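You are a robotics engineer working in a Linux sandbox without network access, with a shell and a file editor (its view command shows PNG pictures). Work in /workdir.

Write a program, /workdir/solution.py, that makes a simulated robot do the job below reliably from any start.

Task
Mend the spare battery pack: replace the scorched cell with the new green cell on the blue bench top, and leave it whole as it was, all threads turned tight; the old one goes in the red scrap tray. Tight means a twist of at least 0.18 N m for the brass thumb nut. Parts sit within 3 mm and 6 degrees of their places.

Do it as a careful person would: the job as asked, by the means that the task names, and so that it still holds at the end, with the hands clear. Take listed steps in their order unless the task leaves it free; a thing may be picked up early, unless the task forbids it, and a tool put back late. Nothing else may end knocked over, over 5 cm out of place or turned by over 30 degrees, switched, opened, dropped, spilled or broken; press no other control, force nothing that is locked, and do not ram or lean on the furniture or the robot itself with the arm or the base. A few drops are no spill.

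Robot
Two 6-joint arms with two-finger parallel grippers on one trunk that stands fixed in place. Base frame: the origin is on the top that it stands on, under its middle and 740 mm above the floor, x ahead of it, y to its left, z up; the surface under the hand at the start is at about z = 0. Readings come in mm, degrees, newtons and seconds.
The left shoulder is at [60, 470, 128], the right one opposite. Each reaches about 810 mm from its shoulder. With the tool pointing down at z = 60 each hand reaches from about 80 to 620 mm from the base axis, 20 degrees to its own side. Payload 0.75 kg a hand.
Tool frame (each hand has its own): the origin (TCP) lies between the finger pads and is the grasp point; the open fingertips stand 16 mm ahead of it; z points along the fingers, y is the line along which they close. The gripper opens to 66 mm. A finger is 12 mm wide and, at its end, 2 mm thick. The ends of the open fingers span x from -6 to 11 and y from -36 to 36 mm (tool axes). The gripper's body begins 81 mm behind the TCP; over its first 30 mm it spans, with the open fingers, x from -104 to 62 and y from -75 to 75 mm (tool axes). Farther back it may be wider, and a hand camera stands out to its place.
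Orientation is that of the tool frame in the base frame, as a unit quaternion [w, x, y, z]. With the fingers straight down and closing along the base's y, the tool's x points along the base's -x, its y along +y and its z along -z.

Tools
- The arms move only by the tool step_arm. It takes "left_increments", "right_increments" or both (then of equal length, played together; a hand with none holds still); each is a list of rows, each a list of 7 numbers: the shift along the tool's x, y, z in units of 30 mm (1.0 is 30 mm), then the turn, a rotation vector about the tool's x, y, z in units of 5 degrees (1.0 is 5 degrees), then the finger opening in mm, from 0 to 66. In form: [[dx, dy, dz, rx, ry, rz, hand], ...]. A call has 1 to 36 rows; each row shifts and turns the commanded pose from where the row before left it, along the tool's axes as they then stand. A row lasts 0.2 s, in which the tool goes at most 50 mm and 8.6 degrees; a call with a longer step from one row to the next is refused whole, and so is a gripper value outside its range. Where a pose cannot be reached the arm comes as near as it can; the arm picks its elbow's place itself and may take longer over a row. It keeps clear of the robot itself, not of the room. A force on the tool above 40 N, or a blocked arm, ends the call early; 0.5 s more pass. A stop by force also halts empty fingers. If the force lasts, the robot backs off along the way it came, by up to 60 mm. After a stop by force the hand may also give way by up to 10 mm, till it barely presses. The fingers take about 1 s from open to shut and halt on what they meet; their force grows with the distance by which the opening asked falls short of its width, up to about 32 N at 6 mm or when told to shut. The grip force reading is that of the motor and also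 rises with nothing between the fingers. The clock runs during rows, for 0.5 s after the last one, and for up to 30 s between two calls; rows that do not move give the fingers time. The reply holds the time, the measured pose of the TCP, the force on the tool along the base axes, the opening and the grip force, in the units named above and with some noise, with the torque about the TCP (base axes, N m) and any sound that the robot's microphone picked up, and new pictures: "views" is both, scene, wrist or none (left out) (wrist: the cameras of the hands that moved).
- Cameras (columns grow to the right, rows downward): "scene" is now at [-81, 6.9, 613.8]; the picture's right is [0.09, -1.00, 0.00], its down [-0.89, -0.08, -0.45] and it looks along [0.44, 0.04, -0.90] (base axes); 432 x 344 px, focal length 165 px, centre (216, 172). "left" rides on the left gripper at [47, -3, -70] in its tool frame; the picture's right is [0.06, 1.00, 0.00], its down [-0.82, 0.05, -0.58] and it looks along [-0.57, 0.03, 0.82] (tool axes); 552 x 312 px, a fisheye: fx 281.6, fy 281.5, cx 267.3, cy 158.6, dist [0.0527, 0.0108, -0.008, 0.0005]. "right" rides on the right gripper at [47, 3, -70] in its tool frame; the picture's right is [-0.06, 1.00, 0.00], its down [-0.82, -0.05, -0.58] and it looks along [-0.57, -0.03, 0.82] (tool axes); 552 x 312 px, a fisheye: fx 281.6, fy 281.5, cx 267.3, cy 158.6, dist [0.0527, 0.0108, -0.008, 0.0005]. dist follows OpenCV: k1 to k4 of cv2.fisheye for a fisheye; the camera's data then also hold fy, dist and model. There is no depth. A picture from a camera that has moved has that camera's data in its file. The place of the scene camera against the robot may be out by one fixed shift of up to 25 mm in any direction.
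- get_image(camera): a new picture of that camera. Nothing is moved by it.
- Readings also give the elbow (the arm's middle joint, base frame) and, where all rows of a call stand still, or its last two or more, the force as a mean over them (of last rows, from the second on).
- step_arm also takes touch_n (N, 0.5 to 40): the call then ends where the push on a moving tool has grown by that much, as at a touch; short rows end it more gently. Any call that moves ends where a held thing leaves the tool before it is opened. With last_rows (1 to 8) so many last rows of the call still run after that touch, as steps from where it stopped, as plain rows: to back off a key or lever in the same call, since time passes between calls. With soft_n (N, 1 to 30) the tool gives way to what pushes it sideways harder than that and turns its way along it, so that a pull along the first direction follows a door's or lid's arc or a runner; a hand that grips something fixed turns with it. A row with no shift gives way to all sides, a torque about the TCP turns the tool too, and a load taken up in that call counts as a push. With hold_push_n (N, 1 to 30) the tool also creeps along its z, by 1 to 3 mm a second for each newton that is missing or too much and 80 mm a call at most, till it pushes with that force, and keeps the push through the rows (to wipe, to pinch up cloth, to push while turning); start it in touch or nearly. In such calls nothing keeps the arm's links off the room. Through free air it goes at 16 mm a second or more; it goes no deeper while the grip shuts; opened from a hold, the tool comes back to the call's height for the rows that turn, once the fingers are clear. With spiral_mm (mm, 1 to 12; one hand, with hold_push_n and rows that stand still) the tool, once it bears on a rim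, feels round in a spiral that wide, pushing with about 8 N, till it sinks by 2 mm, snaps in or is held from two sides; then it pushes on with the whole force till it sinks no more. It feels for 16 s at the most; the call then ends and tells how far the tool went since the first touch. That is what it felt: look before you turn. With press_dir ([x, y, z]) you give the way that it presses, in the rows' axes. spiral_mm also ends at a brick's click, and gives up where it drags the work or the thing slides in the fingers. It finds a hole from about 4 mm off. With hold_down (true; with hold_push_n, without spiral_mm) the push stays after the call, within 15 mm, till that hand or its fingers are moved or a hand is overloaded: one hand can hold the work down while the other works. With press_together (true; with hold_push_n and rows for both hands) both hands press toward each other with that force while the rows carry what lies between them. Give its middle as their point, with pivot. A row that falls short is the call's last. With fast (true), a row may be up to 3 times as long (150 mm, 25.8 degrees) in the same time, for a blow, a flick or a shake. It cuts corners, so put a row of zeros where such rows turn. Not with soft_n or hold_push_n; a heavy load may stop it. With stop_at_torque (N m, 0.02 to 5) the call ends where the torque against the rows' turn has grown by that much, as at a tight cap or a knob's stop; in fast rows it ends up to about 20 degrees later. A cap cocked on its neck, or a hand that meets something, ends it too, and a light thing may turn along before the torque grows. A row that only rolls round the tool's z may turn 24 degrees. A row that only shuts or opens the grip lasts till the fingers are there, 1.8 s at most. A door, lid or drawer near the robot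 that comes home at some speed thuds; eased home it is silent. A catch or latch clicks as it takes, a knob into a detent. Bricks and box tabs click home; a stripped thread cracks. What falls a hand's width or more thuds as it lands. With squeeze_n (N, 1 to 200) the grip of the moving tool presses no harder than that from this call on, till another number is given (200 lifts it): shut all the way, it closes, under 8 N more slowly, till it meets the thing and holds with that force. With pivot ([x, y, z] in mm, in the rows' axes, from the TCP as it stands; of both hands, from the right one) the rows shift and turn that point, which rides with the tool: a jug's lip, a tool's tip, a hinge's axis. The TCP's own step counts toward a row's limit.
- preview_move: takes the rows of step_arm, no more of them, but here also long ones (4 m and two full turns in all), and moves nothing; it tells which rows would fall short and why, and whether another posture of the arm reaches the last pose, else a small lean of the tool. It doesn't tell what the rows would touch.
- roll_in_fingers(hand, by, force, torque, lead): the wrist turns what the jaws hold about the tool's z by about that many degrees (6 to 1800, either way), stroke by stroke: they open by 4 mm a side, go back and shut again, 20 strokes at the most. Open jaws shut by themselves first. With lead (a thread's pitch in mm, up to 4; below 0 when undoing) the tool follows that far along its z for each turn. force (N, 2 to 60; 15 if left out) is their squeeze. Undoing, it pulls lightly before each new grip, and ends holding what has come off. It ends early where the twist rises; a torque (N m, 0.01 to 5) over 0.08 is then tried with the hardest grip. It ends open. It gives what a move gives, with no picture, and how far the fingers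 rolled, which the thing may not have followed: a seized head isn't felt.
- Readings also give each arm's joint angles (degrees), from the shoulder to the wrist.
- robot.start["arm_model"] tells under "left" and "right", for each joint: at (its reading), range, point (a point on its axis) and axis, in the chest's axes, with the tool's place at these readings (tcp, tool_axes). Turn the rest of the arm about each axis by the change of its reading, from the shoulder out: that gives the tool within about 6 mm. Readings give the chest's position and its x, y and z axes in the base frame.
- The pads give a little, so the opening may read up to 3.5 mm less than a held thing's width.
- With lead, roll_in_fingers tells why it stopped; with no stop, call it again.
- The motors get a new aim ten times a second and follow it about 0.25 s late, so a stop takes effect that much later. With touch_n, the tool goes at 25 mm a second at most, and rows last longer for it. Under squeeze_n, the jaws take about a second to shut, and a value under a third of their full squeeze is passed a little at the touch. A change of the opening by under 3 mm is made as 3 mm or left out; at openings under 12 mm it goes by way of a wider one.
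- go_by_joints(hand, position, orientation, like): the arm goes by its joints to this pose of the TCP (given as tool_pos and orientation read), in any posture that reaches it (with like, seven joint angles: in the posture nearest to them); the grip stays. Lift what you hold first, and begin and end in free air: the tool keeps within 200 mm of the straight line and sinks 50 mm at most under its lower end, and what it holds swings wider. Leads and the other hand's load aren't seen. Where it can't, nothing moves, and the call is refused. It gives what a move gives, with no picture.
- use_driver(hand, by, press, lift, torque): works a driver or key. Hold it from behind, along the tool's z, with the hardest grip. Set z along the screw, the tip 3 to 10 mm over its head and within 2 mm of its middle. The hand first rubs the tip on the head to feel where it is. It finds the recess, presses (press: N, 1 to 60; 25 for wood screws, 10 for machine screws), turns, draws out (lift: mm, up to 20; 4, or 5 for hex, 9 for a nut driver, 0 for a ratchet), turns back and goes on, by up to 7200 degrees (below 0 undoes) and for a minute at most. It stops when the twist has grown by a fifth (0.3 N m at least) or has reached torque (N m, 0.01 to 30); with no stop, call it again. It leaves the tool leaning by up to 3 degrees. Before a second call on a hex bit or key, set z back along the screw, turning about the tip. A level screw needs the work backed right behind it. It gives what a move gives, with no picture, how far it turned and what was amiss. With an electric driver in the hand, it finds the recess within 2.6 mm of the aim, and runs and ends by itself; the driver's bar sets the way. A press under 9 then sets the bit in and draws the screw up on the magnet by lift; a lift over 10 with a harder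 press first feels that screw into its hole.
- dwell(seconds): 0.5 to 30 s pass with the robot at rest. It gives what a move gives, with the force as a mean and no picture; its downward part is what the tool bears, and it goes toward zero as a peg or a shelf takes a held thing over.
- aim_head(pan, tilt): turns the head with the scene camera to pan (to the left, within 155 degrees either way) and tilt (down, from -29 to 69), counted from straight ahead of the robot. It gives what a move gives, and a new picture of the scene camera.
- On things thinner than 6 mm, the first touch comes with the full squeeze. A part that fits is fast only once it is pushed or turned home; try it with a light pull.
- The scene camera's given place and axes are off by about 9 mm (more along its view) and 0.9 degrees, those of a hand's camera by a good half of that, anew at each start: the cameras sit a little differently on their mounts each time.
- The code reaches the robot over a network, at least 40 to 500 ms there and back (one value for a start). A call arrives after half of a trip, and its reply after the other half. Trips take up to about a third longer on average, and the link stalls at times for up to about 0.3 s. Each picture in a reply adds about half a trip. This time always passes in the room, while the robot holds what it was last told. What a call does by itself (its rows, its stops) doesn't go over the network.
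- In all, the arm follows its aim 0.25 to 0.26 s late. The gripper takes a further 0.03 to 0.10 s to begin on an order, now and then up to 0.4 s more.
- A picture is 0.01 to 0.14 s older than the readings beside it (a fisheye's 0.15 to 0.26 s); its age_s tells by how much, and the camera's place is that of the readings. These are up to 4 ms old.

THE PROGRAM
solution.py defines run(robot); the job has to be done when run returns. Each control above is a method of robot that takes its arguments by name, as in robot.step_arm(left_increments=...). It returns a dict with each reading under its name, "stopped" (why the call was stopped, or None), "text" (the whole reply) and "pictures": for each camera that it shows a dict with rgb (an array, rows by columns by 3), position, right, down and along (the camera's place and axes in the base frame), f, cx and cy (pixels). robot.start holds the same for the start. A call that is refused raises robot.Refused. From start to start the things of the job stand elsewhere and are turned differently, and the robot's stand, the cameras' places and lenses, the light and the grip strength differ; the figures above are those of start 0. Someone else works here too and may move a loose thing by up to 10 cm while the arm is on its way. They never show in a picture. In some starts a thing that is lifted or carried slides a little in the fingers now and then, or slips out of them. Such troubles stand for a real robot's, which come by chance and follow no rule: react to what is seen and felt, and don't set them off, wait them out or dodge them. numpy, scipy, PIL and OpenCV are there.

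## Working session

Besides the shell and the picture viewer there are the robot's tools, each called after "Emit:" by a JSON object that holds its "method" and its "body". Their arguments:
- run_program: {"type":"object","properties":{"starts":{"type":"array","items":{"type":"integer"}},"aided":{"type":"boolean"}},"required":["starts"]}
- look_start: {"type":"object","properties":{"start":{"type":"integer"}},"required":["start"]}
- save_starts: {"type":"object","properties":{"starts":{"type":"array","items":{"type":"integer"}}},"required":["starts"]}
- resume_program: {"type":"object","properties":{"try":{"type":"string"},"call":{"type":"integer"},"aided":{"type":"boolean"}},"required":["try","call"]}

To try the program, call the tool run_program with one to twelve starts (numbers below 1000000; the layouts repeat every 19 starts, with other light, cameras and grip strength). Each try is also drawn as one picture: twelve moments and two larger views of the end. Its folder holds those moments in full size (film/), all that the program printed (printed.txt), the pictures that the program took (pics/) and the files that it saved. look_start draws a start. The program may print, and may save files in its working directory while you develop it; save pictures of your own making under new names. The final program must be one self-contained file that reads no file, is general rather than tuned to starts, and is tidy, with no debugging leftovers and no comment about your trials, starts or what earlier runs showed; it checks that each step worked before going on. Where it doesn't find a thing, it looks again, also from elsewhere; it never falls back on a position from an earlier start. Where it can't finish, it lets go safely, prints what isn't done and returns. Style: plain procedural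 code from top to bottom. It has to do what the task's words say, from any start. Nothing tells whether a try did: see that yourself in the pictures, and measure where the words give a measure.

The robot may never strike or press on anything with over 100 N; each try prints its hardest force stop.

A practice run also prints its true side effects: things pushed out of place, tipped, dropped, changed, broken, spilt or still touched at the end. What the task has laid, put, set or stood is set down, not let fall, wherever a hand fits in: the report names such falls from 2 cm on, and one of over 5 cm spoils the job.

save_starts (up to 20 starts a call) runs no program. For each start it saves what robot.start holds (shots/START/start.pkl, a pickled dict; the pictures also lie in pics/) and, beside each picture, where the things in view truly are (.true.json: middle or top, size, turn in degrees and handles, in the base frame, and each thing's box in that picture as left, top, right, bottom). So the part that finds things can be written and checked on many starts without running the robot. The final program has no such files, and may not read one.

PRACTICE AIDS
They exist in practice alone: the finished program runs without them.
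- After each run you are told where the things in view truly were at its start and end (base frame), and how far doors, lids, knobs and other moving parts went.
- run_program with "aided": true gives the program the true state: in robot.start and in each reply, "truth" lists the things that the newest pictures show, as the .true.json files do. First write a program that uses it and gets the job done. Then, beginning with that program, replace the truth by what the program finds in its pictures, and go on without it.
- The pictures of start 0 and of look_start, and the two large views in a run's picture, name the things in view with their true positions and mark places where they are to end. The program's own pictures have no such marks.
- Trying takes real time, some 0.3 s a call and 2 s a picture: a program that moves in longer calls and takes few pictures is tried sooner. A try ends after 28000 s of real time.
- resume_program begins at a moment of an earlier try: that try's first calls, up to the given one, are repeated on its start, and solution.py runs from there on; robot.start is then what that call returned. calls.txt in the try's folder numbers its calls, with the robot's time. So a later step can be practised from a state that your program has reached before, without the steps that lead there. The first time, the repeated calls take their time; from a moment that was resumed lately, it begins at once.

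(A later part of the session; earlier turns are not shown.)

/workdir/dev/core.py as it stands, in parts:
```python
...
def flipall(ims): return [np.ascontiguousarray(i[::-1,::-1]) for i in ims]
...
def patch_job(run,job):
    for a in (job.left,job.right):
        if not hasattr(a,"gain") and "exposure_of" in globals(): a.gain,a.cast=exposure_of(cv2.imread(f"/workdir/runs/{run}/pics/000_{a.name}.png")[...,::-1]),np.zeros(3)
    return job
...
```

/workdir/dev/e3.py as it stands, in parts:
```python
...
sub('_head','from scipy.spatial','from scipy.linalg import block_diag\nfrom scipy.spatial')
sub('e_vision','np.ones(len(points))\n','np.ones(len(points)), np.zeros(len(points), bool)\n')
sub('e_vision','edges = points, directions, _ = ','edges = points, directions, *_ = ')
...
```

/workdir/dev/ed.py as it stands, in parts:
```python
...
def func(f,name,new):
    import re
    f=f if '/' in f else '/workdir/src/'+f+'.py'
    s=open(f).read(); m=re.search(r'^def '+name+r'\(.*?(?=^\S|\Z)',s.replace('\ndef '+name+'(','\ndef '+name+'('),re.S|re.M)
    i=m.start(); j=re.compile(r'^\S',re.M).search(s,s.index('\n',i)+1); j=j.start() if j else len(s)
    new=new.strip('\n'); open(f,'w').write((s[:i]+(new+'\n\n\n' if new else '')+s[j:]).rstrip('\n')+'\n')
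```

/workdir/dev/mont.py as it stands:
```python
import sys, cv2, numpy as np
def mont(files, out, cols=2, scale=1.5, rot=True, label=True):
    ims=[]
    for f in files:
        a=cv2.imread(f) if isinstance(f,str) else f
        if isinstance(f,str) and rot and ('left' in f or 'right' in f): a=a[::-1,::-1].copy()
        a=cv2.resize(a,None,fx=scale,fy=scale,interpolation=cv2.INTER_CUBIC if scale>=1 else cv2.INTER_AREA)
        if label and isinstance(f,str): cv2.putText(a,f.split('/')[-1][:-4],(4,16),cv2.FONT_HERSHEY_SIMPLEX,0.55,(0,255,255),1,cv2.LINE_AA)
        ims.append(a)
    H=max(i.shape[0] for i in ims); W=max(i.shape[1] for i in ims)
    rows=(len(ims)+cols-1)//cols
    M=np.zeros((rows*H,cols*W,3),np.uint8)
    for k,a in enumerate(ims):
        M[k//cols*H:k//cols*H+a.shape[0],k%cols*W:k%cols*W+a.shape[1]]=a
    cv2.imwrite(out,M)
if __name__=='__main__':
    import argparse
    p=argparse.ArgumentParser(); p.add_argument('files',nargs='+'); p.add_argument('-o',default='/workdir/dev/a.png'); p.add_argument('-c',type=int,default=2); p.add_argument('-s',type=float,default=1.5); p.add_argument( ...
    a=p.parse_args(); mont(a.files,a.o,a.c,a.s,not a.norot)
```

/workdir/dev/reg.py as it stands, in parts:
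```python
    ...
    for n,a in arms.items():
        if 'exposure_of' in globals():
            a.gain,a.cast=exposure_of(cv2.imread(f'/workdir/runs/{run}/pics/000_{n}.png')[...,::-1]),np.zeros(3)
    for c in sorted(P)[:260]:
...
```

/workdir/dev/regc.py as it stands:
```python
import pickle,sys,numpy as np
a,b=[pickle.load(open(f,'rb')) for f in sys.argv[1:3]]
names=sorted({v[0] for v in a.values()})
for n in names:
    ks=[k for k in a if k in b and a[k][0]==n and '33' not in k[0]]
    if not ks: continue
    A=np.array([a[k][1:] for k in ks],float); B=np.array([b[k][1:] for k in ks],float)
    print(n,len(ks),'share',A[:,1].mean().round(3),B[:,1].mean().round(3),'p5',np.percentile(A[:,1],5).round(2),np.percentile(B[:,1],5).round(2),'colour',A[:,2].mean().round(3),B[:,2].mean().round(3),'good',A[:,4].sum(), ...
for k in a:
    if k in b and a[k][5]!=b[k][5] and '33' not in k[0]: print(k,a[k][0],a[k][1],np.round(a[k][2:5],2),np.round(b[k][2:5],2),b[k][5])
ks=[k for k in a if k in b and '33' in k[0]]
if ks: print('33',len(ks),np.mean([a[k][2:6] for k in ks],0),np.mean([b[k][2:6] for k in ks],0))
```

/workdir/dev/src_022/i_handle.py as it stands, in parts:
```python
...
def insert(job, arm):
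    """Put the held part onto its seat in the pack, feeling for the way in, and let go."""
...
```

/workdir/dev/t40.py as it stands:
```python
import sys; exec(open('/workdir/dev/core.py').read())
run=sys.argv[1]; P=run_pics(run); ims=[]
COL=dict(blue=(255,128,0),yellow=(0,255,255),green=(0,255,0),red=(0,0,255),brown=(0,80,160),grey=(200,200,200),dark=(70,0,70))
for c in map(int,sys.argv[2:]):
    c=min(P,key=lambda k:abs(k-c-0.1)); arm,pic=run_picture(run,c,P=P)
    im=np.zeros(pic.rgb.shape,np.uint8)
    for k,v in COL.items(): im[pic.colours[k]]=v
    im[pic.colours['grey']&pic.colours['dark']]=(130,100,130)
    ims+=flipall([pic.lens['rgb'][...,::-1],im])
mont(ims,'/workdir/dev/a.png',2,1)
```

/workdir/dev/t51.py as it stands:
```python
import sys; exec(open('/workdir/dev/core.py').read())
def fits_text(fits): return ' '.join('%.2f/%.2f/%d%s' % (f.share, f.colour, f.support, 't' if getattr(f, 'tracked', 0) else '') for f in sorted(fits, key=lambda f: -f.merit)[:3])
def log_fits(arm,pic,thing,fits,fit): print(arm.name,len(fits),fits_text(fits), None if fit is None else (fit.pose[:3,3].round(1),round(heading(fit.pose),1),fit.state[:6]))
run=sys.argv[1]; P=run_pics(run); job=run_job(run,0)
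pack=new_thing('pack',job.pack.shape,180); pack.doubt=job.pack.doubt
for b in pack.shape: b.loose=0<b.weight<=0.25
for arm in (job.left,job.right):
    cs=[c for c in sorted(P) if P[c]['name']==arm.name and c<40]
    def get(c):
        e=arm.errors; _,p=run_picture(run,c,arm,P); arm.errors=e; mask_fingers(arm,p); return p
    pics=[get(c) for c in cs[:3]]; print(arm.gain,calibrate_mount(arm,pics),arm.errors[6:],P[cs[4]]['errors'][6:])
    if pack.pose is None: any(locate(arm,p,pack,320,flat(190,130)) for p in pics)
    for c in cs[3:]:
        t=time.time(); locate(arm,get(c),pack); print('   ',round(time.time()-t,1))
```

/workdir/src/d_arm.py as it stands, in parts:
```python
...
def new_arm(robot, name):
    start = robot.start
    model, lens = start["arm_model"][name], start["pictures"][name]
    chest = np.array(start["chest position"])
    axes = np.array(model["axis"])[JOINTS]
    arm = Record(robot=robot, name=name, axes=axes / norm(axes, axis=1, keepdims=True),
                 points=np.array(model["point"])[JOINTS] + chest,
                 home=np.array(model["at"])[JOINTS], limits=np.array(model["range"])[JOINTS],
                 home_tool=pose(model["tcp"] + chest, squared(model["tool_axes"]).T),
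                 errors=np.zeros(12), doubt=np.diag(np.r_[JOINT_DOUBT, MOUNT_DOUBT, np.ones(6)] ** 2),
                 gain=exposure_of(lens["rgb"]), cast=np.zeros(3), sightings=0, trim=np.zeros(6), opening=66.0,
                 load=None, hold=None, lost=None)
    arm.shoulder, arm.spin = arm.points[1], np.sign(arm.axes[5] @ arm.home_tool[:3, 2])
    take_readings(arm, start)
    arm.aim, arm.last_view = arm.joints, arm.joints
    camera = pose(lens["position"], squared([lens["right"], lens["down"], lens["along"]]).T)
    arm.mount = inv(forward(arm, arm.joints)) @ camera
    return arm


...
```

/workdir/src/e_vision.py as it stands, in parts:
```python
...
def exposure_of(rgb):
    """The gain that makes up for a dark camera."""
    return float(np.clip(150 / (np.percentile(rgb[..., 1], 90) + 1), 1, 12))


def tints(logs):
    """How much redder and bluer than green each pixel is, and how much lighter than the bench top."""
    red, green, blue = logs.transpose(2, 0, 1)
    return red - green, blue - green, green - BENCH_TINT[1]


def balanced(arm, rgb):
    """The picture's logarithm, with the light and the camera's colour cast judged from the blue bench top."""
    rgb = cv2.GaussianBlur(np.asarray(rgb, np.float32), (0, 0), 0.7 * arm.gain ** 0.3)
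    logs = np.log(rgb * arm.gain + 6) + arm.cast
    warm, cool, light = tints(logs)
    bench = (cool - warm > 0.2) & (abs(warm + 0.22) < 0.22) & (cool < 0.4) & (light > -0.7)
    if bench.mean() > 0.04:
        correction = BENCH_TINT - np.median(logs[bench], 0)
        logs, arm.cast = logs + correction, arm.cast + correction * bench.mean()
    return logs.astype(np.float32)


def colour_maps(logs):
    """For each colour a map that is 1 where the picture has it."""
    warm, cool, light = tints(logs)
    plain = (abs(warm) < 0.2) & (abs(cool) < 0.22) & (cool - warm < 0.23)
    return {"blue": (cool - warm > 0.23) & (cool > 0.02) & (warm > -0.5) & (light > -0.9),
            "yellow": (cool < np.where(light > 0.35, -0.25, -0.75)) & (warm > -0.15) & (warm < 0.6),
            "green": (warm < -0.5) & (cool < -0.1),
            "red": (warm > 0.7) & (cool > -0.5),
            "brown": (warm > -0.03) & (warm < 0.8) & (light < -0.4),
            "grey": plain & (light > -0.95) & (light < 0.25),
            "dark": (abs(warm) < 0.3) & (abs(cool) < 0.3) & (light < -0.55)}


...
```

View /workdir/dev/a.png

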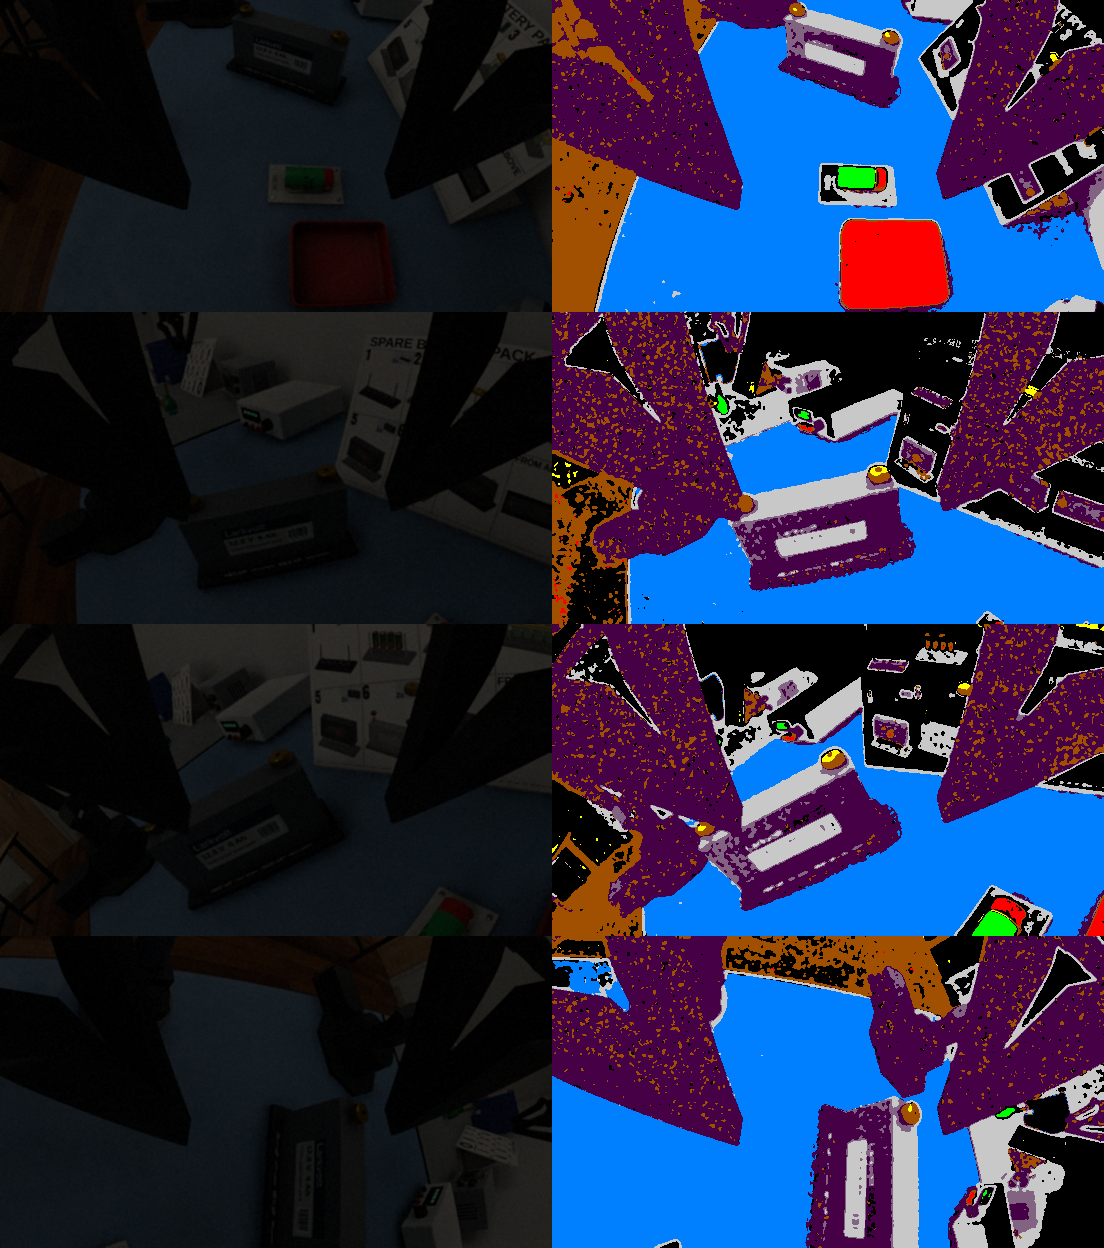

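```bash
cd /workdir && cat > dev/t52.py <<'E'
exec(open('/workdir/dev/core.py').read())
def dec(v): v=v/255; return np.where(v<0.04045,v/12.92,((v+0.055)/1.055)**2.4)
def enc(v): return 255*np.where(v<0.0031308,12.92*v,1.055*np.maximum(v,1e-9)**(1/2.4)-0.055)
fs=sorted(glob.glob('/workdir/runs/022_start33/pics/*right.png'))[4:7]; fl=sorted(glob.glob('/workdir/runs/022_start33/pics/*left.png'))[4:7]
ims=[]
for f,l in zip(fs,fl):
    im=cv2.GaussianBlur(cv2.imread(f).astype(np.float32),(0,0),1.1)
    ims+=[np.clip(im*6,0,255).astype(np.uint8), np.clip(enc(dec(im)*dec(np.array(180.))/dec(np.array(30.))),0,255).astype(np.uint8),cv2.imread(l)]
mont(flipall(ims),'/workdir/dev/a.png',3,1)
E
python3 dev/t52.py
```

```text
(no output)
```

View /workdir/dev/a.png

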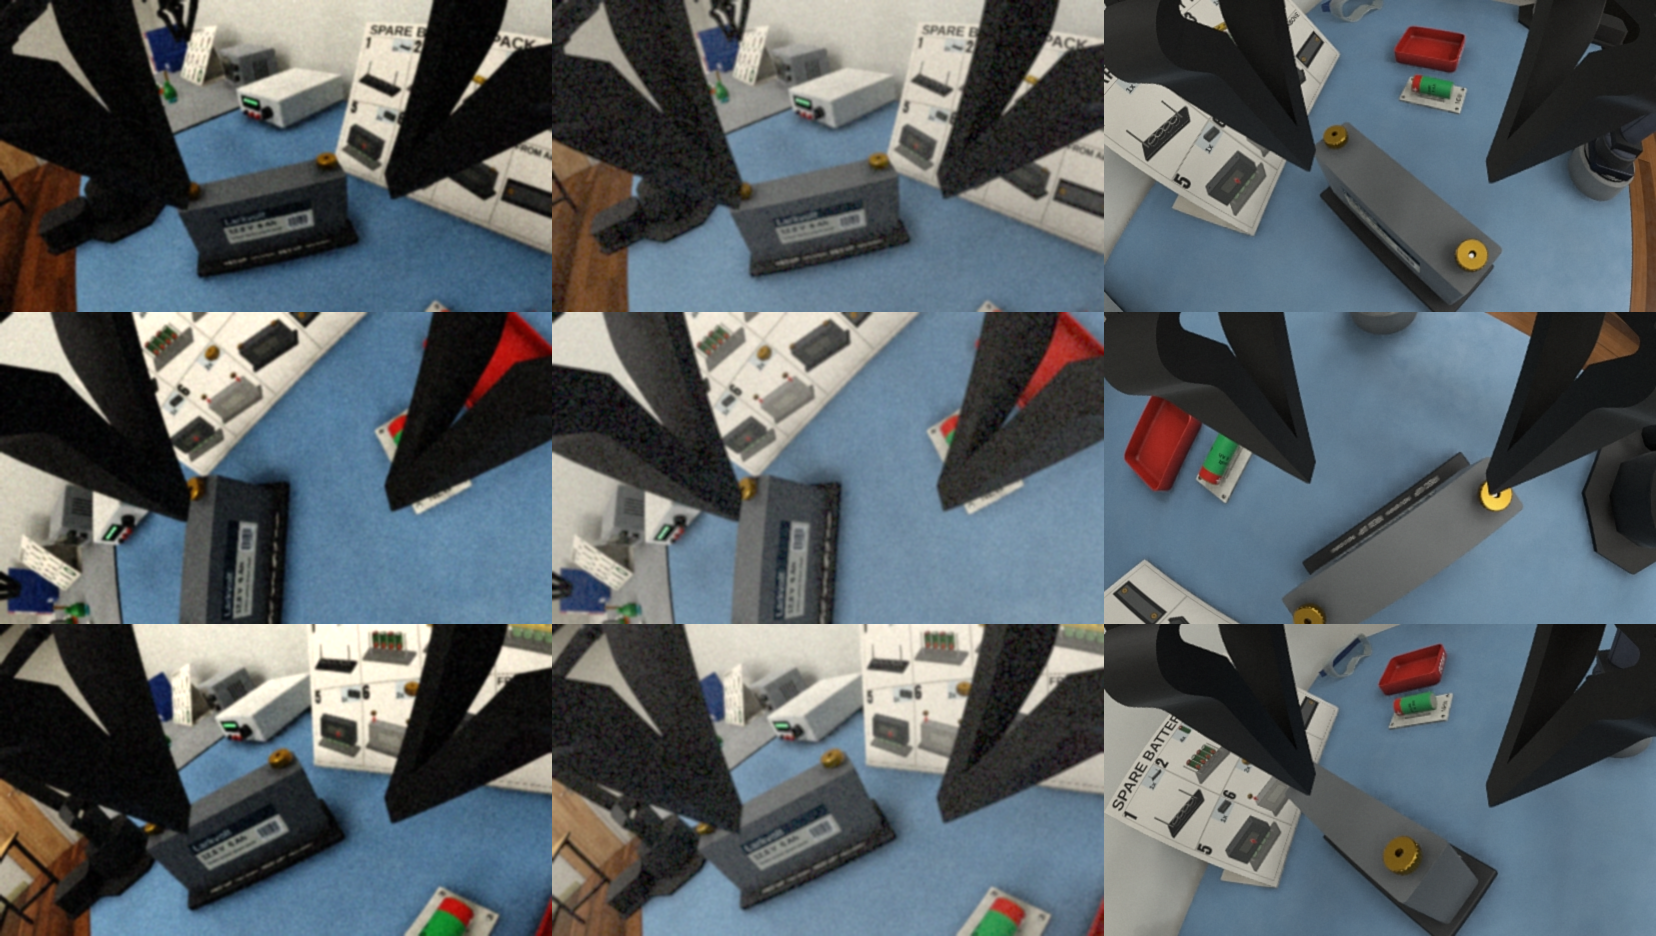

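```bash
cd /workdir && cat > dev/e5.py <<'E'
import sys; sys.path.insert(0,'/workdir/dev'); from ed import *
func('e_vision','exposure_of','''
def first_balance(rgb):
    """What makes up for a dark camera, as an addend to the logarithms of red, green and blue."""
    return np.full(3, max(0.0, np.log(160 / (np.percentile(rgb[..., 1], 90) + 6))))
''')
func('e_vision','balanced','''
def balanced(arm, rgb):
    """The picture's logarithm, with exposure and colour cast judged from the blue bench top."""
    rgb = cv2.GaussianBlur(np.asarray(rgb, np.float32), (0, 0), max(0.7, 0.7 * float(arm.balance[1])))
    logs = np.log(rgb + 6) + arm.balance
    warm, cool, light = tints(logs)
    bench = (cool - warm > 0.2) & (abs(warm + 0.22) < 0.22) & (cool < 0.4) & (light > -0.7)
    if bench.mean() > 0.04:
        correction = BENCH_TINT - np.median(logs[bench], 0)
        logs, arm.balance = logs + correction, arm.balance + correction * bench.mean()
    return logs.astype(np.float32)
''')
sub('d_arm','gain=exposure_of(lens["rgb"]), cast=np.zeros(3), sightings','balance=first_balance(lens["rgb"]), sightings')
sub('/workdir/dev/core.py','''if not hasattr(a,"gain") and "exposure_of" in globals(): a.gain,a.cast=exposure_of(cv2.imread(f"/workdir/runs/{run}/pics/000_{a.name}.png")[...,::-1]),np.zeros(3)''','''if not hasattr(a,"balance") and "first_balance" in globals(): a.balance=first_balance(cv2.imread(f"/workdir/runs/{run}/pics/000_{a.name}.png")[...,::-1])
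    for t in [job.pack,job.tray,job.old,job.new,*job.nuts,*job.parts.values()]:
        for k,v in dict(level=None,watcher=None,bad_grips=[]).items():
            if not hasattr(t,k): setattr(t,k,v)
        for b in t.shape:
            if not hasattr(b,"loose"): b.loose=t is job.pack and 0<b.weight<=0.25 and b.half[0]!=16''')
sub('/workdir/dev/t51.py','arm.gain','arm.balance')
E
python3 dev/e5.py; python3 dev/t51.py 022_start33 | tail -13;  python3 dev/t40.py 022_start33 24 28 32 36
```

```text
[1.54 1.52 1.49] True [ 1.25 -1.12  5.16 -0.33  0.05 -0.16] [ 1.19 -1.06  5.25 -0.27  0.07 -0.12]
right 126 0.77/0.48/283 0.77/0.48/283 0.74/0.51/262 (array([264.4, 179. ,   0. ]), np.float64(-23.1), array([ 0.14, -0.04, -0.04, -1.03, -1.49, -1.26]))
    33.3
right 5 0.78/0.49/193 0.50/0.59/79 0.45/0.16/76t (array([269.1, 181.3,   0. ]), np.float64(-24.3), array([ 0.89,  0.04,  0.19, -1.99, -1.83,  0.59]))
    1.7
right 5 0.80/0.56/320t 0.80/0.56/317 0.80/0.55/317 (array([270.3, 180.6,   0. ]), np.float64(-24.5), array([ 0.89,  0.09,  0.22, -1.97, -1.95,  0.73]))
    1.8
right 5 0.79/0.27/338t 0.79/0.27/333 0.49/0.19/129 (array([270.1, 180.7,   0. ]), np.float64(-24.6), array([ 1.03,  0.08, -0.05, -2.25, -1.85,  1.38]))
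    2.0
right 5 0.82/0.19/237t 0.57/0.20/116 0.57/0.19/115 (array([269.9, 180.8,   0. ]), np.float64(-24.6), array([ 1.07,  0.07,  0.02, -2.24, -1.88,  1.42]))
    1.8
right 5 0.77/0.19/325t 0.77/0.19/324 0.77/0.19/322 (array([269.9, 180.6,   0. ]), np.float64(-24.6), array([ 1.09,  0.09, -0.01, -2.22, -1.86,  1.43]))
    1.7
```

View /workdir/dev/a.png

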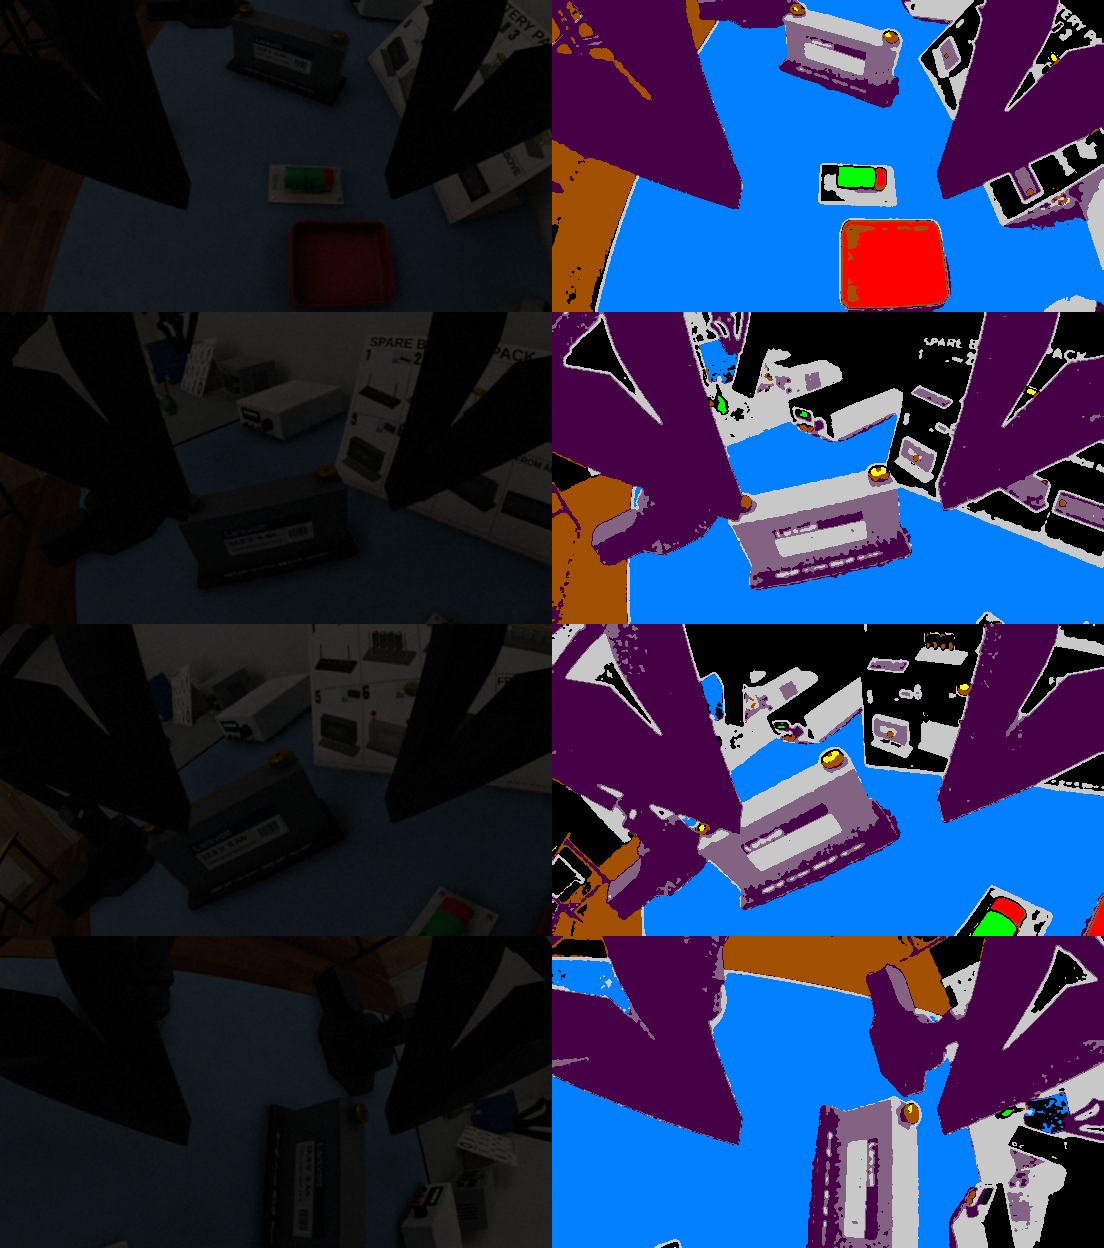

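```bash
cd /workdir && cat > dev/e6.py <<'E'
import sys; sys.path.insert(0,'/workdir/dev'); from ed import *
sub('e_vision','logs = np.log(rgb + 6) + arm.balance','logs = np.log((rgb + 3) * np.exp(arm.balance) + 3)')
sub('e_vision','(light > -0.95) & (light < 0.25)','(light > -1.1) & (light < 0.25)')
sub('e_vision','np.where(light > 0.35, -0.25, -0.75)','np.where(light > 0.35, -0.25, -0.68)')
sub('/workdir/dev/reg.py','''        if 'exposure_of' in globals():
            a.gain,a.cast=exposure_of(cv2.imread(f'/workdir/runs/{run}/pics/000_{n}.png')[...,::-1]),np.zeros(3)''','        pass')
E
python3 dev/e6.py; python3 dev/t51.py 022_start33 | tail -13 & python3 dev/reg.py src dev/reg_c.pkl 022_start{19,20,25,28,35,37};  python3 dev/regc.py dev/reg_b.pkl dev/reg_c.pkl
```

```text
[1.62 1.58 1.55] True [ 1.27 -1.11  5.17 -0.32  0.04 -0.15] [ 1.19 -1.06  5.25 -0.27  0.07 -0.12]
right 126 0.77/0.62/282 0.77/0.63/280 0.75/0.67/267 (array([264.5, 179.1,   0. ]), np.float64(-23.1), array([ 0.13, -0.03, -0.04, -1.03, -1.52, -1.25]))
    36.2
right 5 0.78/0.42/191 0.45/0.40/76t 0.50/0.59/80 (array([270.3, 181.3,   0. ]), np.float64(-24.4), array([ 0.82,  0.06,  0.2 , -1.97, -1.9 ,  0.56]))
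    1.9
right 5 0.80/0.59/315t 0.79/0.58/314 0.79/0.59/313 (array([271.3, 180.5,   0. ]), np.float64(-24.6), array([ 0.83,  0.1 ,  0.22, -1.97, -1.99,  0.74]))
    1.8
right 5 0.78/0.48/332t 0.78/0.46/332 0.78/0.46/330 (array([271. , 180.5,   0. ]), np.float64(-24.7), array([ 0.95,  0.08, -0.05, -2.25, -1.87,  1.38]))
    1.8
right 5 0.81/0.45/235t 0.57/0.43/114 0.57/0.44/112 (array([270.8, 180.6,   0. ]), np.float64(-24.6), array([ 0.99,  0.09,  0.  , -2.23, -1.88,  1.42]))
    2.3
right 5 0.77/0.43/318t 0.77/0.42/318 0.77/0.42/317 (array([270.7, 180.4,   0. ]), np.float64(-24.6), array([ 1.02,  0.11, -0.03, -2.23, -1.85,  1.42]))
    1.9
board 24 share 0.859 0.859 p5 0.75 0.76 colour 0.861 0.859 good 24.0 24.0 logged 24.0
hold 395 share 0.842 0.842 p5 0.66 0.66 colour 0.826 0.836 good 386.0 385.0 logged 391.0
hood 27 share 0.95 0.95 p5 0.91 0.91 colour 0.974 0.973 good 27.0 27.0 logged 27.0
new cell 52 share 0.773 0.772 p5 0.64 0.64 colour 0.783 0.783 good 52.0 52.0 logged 52.0
nut 155 share 0.74 0.74 p5 0.46 0.46 colour 0.991 0.991 good 131.0 132.0 logged 132.0
old cell 40 share 0.686 0.687 p5 0.53 0.53 colour 0.441 0.44 good 37.0 37.0 logged 30.0
pack 400 share 0.837 0.837 p5 0.61 0.61 colour 0.844 0.848 good 385.0 385.0 logged 368.0
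scrap tray 25 share 0.861 0.862 p5 0.72 0.72 colour 0.816 0.81 good 25.0 25.0 logged 25.0
spacer 24 share 0.959 0.959 p5 0.92 0.93 colour 0.984 0.989 good 24.0 24.0 logged 24.0
('022_start28', 600, 0) hold True [ 0.66  1.   18.4 ] [ 0.65  1.   17.92] False
('022_start37', 727, 0) nut False [ 0.46  1.   17.19] [ 0.5   1.   19.72] True
```

```bash
cd /workdir && for r in runs/022_*; do echo -n "$r: "; awk '/^==/{s=$2} /blocked/{c[s]++} END{for(k in c) printf "step%s:%d ",k,c[k]; print ""}' $r/log.txt; done; grep -v settle runs/022_start28/log.txt | sed -n '/^== 11/,$p' | cut -c1-200 | head -120
```

```text
runs/022_start19: 
runs/022_start20: 
runs/022_start23: 
runs/022_start25: 
runs/022_start28: step11:4 step12:4 
runs/022_start31: 
runs/022_start32: 
runs/022_start33: 
runs/022_start34: 
runs/022_start35: 
runs/022_start36: 
runs/022_start37: 
== 11 put back the hood call 451 t 898.0 cpu 185
  [454] l hood [237.6 101.2   0.2] -89.6 d [-1.25  0.9   0.12  0.12  0.17  0.25] 0.96/0.98/126 0.96/0.98/126 0.96/0.98/126
  [457] l hood [237.6 100.9   0.3] -89.7 d [ 0.11 -0.38  0.1  -0.08  0.14 -0.07] 0.92/1.00/122 0.92/1.00/123 0.92/1.00/121
  [461] l hold hood w 54.5 [ 0.37 -0.26 -0.   -0.07  0.01  0.1 ] 0.90/0.98/176
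  [463] l hold hood w 54.5 [-0.02 -0.14  0.06  0.05 -0.07 -0.06] 0.93/0.89/187
  [467] l hold hood w 54.5 [-0.29  0.61  0.22 -0.38  0.1   0.01] 0.89/0.90/173
  [467] l pack [111.2 153.3   0. ] -82.5 d [-3.65  1.55  0.01  0.01  0.01  1.96] 0.81/0.79/85 0.69/0.74/73t 0.74/0.76/81 e [ 1.32  0.21 -0.03 -1.49 -2.2   1.62]
  [469] l hold hood w 54.5 [ 0.28 -0.29 -0.1   0.19 -0.15  0.06] 0.89/0.41/181
  [474] blocked 0
  [476] l hold hood w 54.5 [ 7.75  0.31 -2.15 -0.16  5.26  0.22] 0.93/0.11/194 0.93/0.11/193 0.93/0.11/193
  [481] blocked 1
  [483] l hold hood w 54.5 [ 8.06  0.21 -3.08 -0.06  5.45  0.31] 0.88/0.08/181 0.87/0.08/180 0.87/0.08/179
  [488] blocked 2
  [490] l hold hood w 54.5 [ 8.31 -0.04 -4.1   0.1   5.79  0.22] 0.68/0.28/130 0.62/0.21/102 0.44/0.16/38
  [495] blocked 3
  [497] l hold hood w 54.5 [ 7.29  0.12 -4.65 -0.05  5.29  0.1 ] 0.59/0.41/104 0.58/0.41/104 0.58/0.41/104
  [501] l hold hood w 54.5 [-0.16  0.22  0.19 -0.17  0.11 -0.01] 0.78/0.96/153
  [501] l NO pack 0.00/0.00/0t
  [504] l hold hood w 54.5 [-0.12 -0.27  0.04  0.22 -0.08 -0.09] 0.83/0.53/166
  [504] l NO pack 0.00/0.00/0t
  [506] l hold hood w 54.5 [ 0.07  0.09  0.18 -0.09  0.19 -0.02] 0.74/0.86/140 0.81/0.86/145 0.75/0.86/143
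  [506] l NO pack 0.00/0.00/0t
  [508] l hold hood w 54.5 [-0.07 -0.24  0.02  0.2  -0.08 -0.02] 0.84/0.44/168
  [508] l NO pack 0.00/0.00/0t
  [508] ! AGAIN the pack does not show beside the hood
  [508] spot hood [240. 160.] -90.00000000000001 61.156394393098445 8
  [511] l hold hood w 54.5 [-0.16  0.19  0.04 -0.16 -0.06  0.03] 0.58/0.79/94 0.58/0.79/94 0.58/0.79/93
  [518] l hood [238.6 159.   -0.1] -89.5 d [-0.3  -1.59 -0.03  0.19  0.05  0.04] 0.90/1.00/100 0.91/1.00/102 0.90/1.00/100
  [520] l pack [114.2 152.5  -0. ] -84.4 d [ 3.03 -0.81 -0.05 -0.04 -0.03 -1.99] 0.67/0.59/369t 0.72/0.58/409 0.72/0.58/404 e [ 1.28  0.25 -0.08 -1.46 -2.17  1.62]
  [522] l pack [114.2 153.1   0. ] -84.5 d [-0.02  0.54  0.01 -0.02  0.   -0.01] 0.68/0.45/396t 0.69/0.45/403 0.69/0.45/402 e [ 1.32  0.26 -0.05 -1.46 -2.16  1.64]
  [524] l hood [238.7 159.8   0.1] -89.4 d [ 0.38  0.64  0.45  0.23 -0.    0.19] 0.96/1.00/125 0.96/1.00/125 0.96/1.00/125
  [526] l hood [238.6 159.1  -0. ] -89.4 d [-0.18 -0.72 -0.22 -0.21  0.28 -0.08] 0.89/0.99/116 0.90/0.99/117 0.89/0.99/117
  [530] l hold hood w 54.5 [ 0.17 -0.26 -0.18  0.1  -0.09  0.07] 0.95/0.98/196
  [532] l hold hood w 54.5 [ 0.08 -0.13 -0.02  0.07  0.03 -0.03] 0.83/0.86/157
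  [536] l hold hood w 54.5 [-0.35  0.84  0.23 -0.51  0.12  0.04] 0.88/0.87/169
  [536] l pack [114.2 153.1   0. ] -84.4 d [ 0.03 -0.02  0.   -0.   -0.    0.02] 0.71/0.83/72t 0.70/0.83/72 0.70/0.83/72 e [ 1.34  0.26 -0.03 -1.42 -2.16  1.64]
  [538] l hold hood w 54.5 [ 0.23 -0.48 -0.09  0.31 -0.16  0.01] 0.90/0.28/184
  [546] l hold hood w 54.5 [-0.15 -0.45  0.09  0.31  0.02 -0.11] 0.92/0.97/185
  [552] l hold hood w 54.5 [-0.08 -0.34  0.02  0.22  0.02 -0.06] 0.83/0.95/161
  [552] lag [ 0.11 -1.36 -1.28 -0.2  -1.39 -0.52]
  [554] l hold hood w 54.5 [ 0.98 -0.02 -0.19  0.02  0.64  0.05] 0.86/0.96/171
  [554] lag [ 0.57 -0.12  0.85  0.83 -0.09 -0.11]
  [557] l pack [115.1 154.4   0. ] -84.8 d [ 0.84  1.31  0.01 -0.01 -0.01 -0.34] 0.84/0.86/102 0.84/0.86/101 0.83/0.86/100 e [ 1.35  0.28 -0.04 -1.41 -2.16  1.65]
  [557] l hood [115.  153.7  13.8] -84.5 d [-0.11 -0.65 -0.19  0.23  0.11  0.24] 0.90/0.93/108
  [557] sits hood [-0.54 -0.66  0.18  0.25 -0.59 -0.66]
== 12 screw on a nut call 557 t 1065.1 cpu 214
  [561] l nut [-180.   349.7   -1.8] -30.0 d [-1.39 -0.17 -1.4   0.1   0.01 -0.  ] 0.79/1.00/41 0.79/1.00/41 0.00/1.00/0
  [563] l nut [-178.2  350.6   -3.1] -29.9 d [ 0.45  0.08  0.42 -0.14  0.14  0.03] 0.72/1.00/35 0.72/1.00/35 0.91/1.00/12
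  [567] l hold nut w 25.0 [ 0.89  0.48 -1.85  0.03  0.2   0.02] 0.86/1.00/49 0.85/1.00/48 0.85/1.00/48
  [569] l hold nut w 25.0 [-0.05  0.    0.04  0.03 -0.06  0.  ] 0.93/1.00/58
  [573] l hold nut w 25.0 [ 0.04 -0.1   0.11  0.08  0.11 -0.  ] 0.84/1.00/47
  [573] l pack [115.2 155.3   0.1] -85.0 d [ 0.16  0.97  0.04 -0.01  0.01 -0.22] 0.67/0.99/69t 0.56/0.98/44 0.38/0.99/38 e [ 1.37  0.3  -0.01 -1.43 -2.17  1.53]
  [575] l hold nut w 25.0 [ 0.03  0.08 -0.08  0.03  0.09  0.  ] 0.76/1.00/39
  [580] l hold nut w 25.0 [ 0.24 -0.01 -0.66  0.21 -0.34  0.  ] 0.75/1.00/36
  [580] lag [-0.13  0.51  3.68]
  [580] blocked 0
  [582] l hold nut w 25.0 [-0.05 -0.07 -0.02  0.17 -0.19 -0.  ] 0.71/1.00/33 0.71/1.00/33 0.71/1.00/33
  [586] l hold nut w 25.0 [-0.06 -0.13 -0.06  0.25 -0.25 -0.  ] 0.67/1.00/29 0.69/1.00/30 0.69/1.00/30
  [586] lag [ 0.35 -1.39  3.54]
  [586] blocked 1
  [588] l hold nut w 25.0 [-0.03  0.05 -0.03  0.09 -0.21  0.  ] 0.71/1.00/33 0.72/1.00/33 0.72/1.00/33
  [591] l hold nut w 25.0 [ 0.19  0.07 -0.27  0.08 -0.02  0.  ] 0.71/1.00/32 0.71/1.00/33 0.71/1.00/33
  [591] lag [-0.06  0.61  3.95]
  [591] blocked 2
  [593] l hold nut w 25.0 [ 0.01  0.07 -0.12  0.11 -0.12  0.  ] 0.68/1.00/30 0.69/1.00/31 0.69/1.00/31
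  [596] l hold nut w 25.0 [ 0.43 -0.08 -0.88  0.16 -0.26 -0.  ] 0.61/1.00/24 0.61/1.00/24 0.61/1.00/23
  [596] lag [-0.09  0.3   3.73]
  [596] blocked 3
  [598] l hold nut w 25.0 [-0.   -0.06 -0.09  0.08 -0.13 -0.  ] 0.55/1.00/19 0.56/1.00/20 0.56/1.00/20
  [600] l hold nut w 25.0 [-0.15 -0.16  0.2  -0.05 -0.02 -0.01] 0.67/1.00/29 0.66/1.00/28 0.66/1.00/28
  [600] l pack [115.1 155.4   0.1] -85.0 d [-0.11  0.08  0.   -0.    0.    0.04] 0.68/0.99/67t 0.64/0.98/65 0.56/0.98/41 e [ 1.37  0.3  -0.01 -1.43 -2.17  1.53]
  [602] l hold nut w 25.0 [-0.14  0.15  0.14  0.14 -0.11  0.01] 0.59/1.00/22 0.59/1.00/22 0.59/1.00/22
  [608] l hold nut w 25.0 [-0.42  0.04 -0.34  0.29 -0.52  0.  ] 0.63/1.00/24 0.65/1.00/25 0.65/1.00/25
  [608] lag [-0.97 -3.33  1.15]
  [611] l NO pack 0.50/0.94/128 0.50/0.94/137 0.50/0.94/130
  [613] l pack [114.1 151.5   0.1] -84.7 d [-1.06 -3.89  0.01  0.05  0.06  0.25] 0.50/0.89/66 0.51/0.89/67 0.50/0.89/65 e [ 1.37  0.24  0.   -1.52 -2.24  1.55]
  [613] l nut [106.  243.5 120.6] -84.7 d [ 0.33  0.3  -1.42  0.02 -0.12  0.01] 0.78/1.00/39
  [613] sits nut [ 0.34  0.2  -1.73]
  [616] l pack [114.2 151.4   0.1] -84.7 d [ 0.12 -0.16 -0.01  0.    0.   -0.03] 0.52/0.94/40t 0.53/0.94/42 0.53/0.94/41 e [ 1.4   0.24 -0.02 -1.49 -2.25  1.54]
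  [618] l pack [114.2 151.1   0.1] -84.7 d [-0.05 -0.26 -0.   -0.01  0.    0.01] 0.52/0.96/38t 0.53/0.95/39 0.52/0.95/38 e [ 1.39  0.23  0.02 -1.47 -2.29  1.55]
  [643] STOP left stopped in row 2 (left hand): the torque grew by the amount asked; the commanded pose is now the measured one [-1.5, 1.7, 2.8]
  [647] l NO pack 0.39/0.91/73 0.40/0.91/75 0.39/0.91/73
  [647] ! AGAIN a nut does not show on its stud
  [654] below [(240, array([106., 246., 109.]), np.float64(1.0)), (280, array([106., 246., 111.]), np.float64(1.0)), (250, array([107., 246., 110.]), np.float64(1.0)), (280, array([107., 246., 111.]),
  [657] l nut [106.2 244.4 112.4] -84.6 d [-0.52 -1.55  1.2  -0.07  0.02 -0.07] 0.56/1.00/20 0.56/1.00/20 0.72/1.00/6
  [660] l nut [106.2 244.4 114.5] -84.5 d [-0.12  0.24  1.97 -0.11  0.08  0.07] 0.55/1.00/19 0.55/1.00/19 0.14/0.70/0
  [664] l hold nut w 24.2 [ 0.3  -0.04 -1.94 -0.13 -1.07  0.03] 0.70/0.96/31 0.70/0.96/31 0.70/0.96/31
  [666] l hold nut w 24.5 [-0.3   0.01  1.52  0.65 -0.18 -0.15] 0.82/0.90/46 0.81/0.90/45 0.81/0.91/45
  [669] l hold nut w 24.2 NO 0.41/1.00/11 0.41/1.00/11 0.41/1.00/11
  [669] l NO pack 0.36/0.50/28 0.36/0.51/27 0.32/0.45/23
  [671] l hold nut w 24.2 NO 0.36/1.00/9 0.35/1.00/8 0.35/1.00/8
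  [671] l NO pack 0.36/0.51/28 0.32/0.41/27 0.21/0.37/14
  [673] l hold nut w 24.2 NO 0.37/1.00/9 0.37/1.00/9 0.37/1.00/9
  [673] l NO pack 0.27/0.50/17 0.27/0.49/17 0.29/0.32/12
  [675] l hold nut w 24.2 NO 0.32/1.00/6 0.31/1.00/5 0.30/1.00/5
  [675] l NO pack 0.24/0.37/11 0.23/0.37/10 0.29/0.19/11
  [675] ! AGAIN the pack does not show beside the nut
  [675] spot nut [-100.  280.] -135.0 53.93267836427615 39
  [677] STOP left stopped in row 5 (left hand): the force on the tool passed its limit at 67 N (the readings are from after the  [0.7, -0.2, 0.5]
  [677] ! AGAIN the left arm is held up on its way
  [677] spot nut [-100.  280.] -135.0 53.93267836427615 39
  [678] STOP left stopped in row 3 (left hand): the force on the tool passed its limit at 54 N (the readings are from after the  [5.7, 2.4, -1.4]
  [678] STOPPED the left arm is held up on its way Traceback (most recent call last):
  File "solution.py", line 1680, in run
    persist(job, step, things)
    ~~~~~~~^^^^^^^^^^^^^^^^^^^
  File "solution.py", line 1652, in persist
    take_stock(job)
    ~~~~~~~~~~^^^^^
  File "solution.py", line 1579, in take_stock
    park(job, use(job, arm))
    ~~~~^^^^^^^^^^^^^^^^^^^^
  File "solution.py", line 1169, in park
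    if set_down(arm, place):
       ~~~~~~~~^^^^^^^^^^^^
  File "solution.py", line 1155, in set_down
    move_over(arm, raised(place @ inv(arm.hold), 30))
    ~~~~~~~~~^^^^^^^^^^^^^^^^^^^^^^^^^^^^^^^^^^^^^^^^
  File "solution.py", line 837, in move_over
    travel(arm, goal)
```

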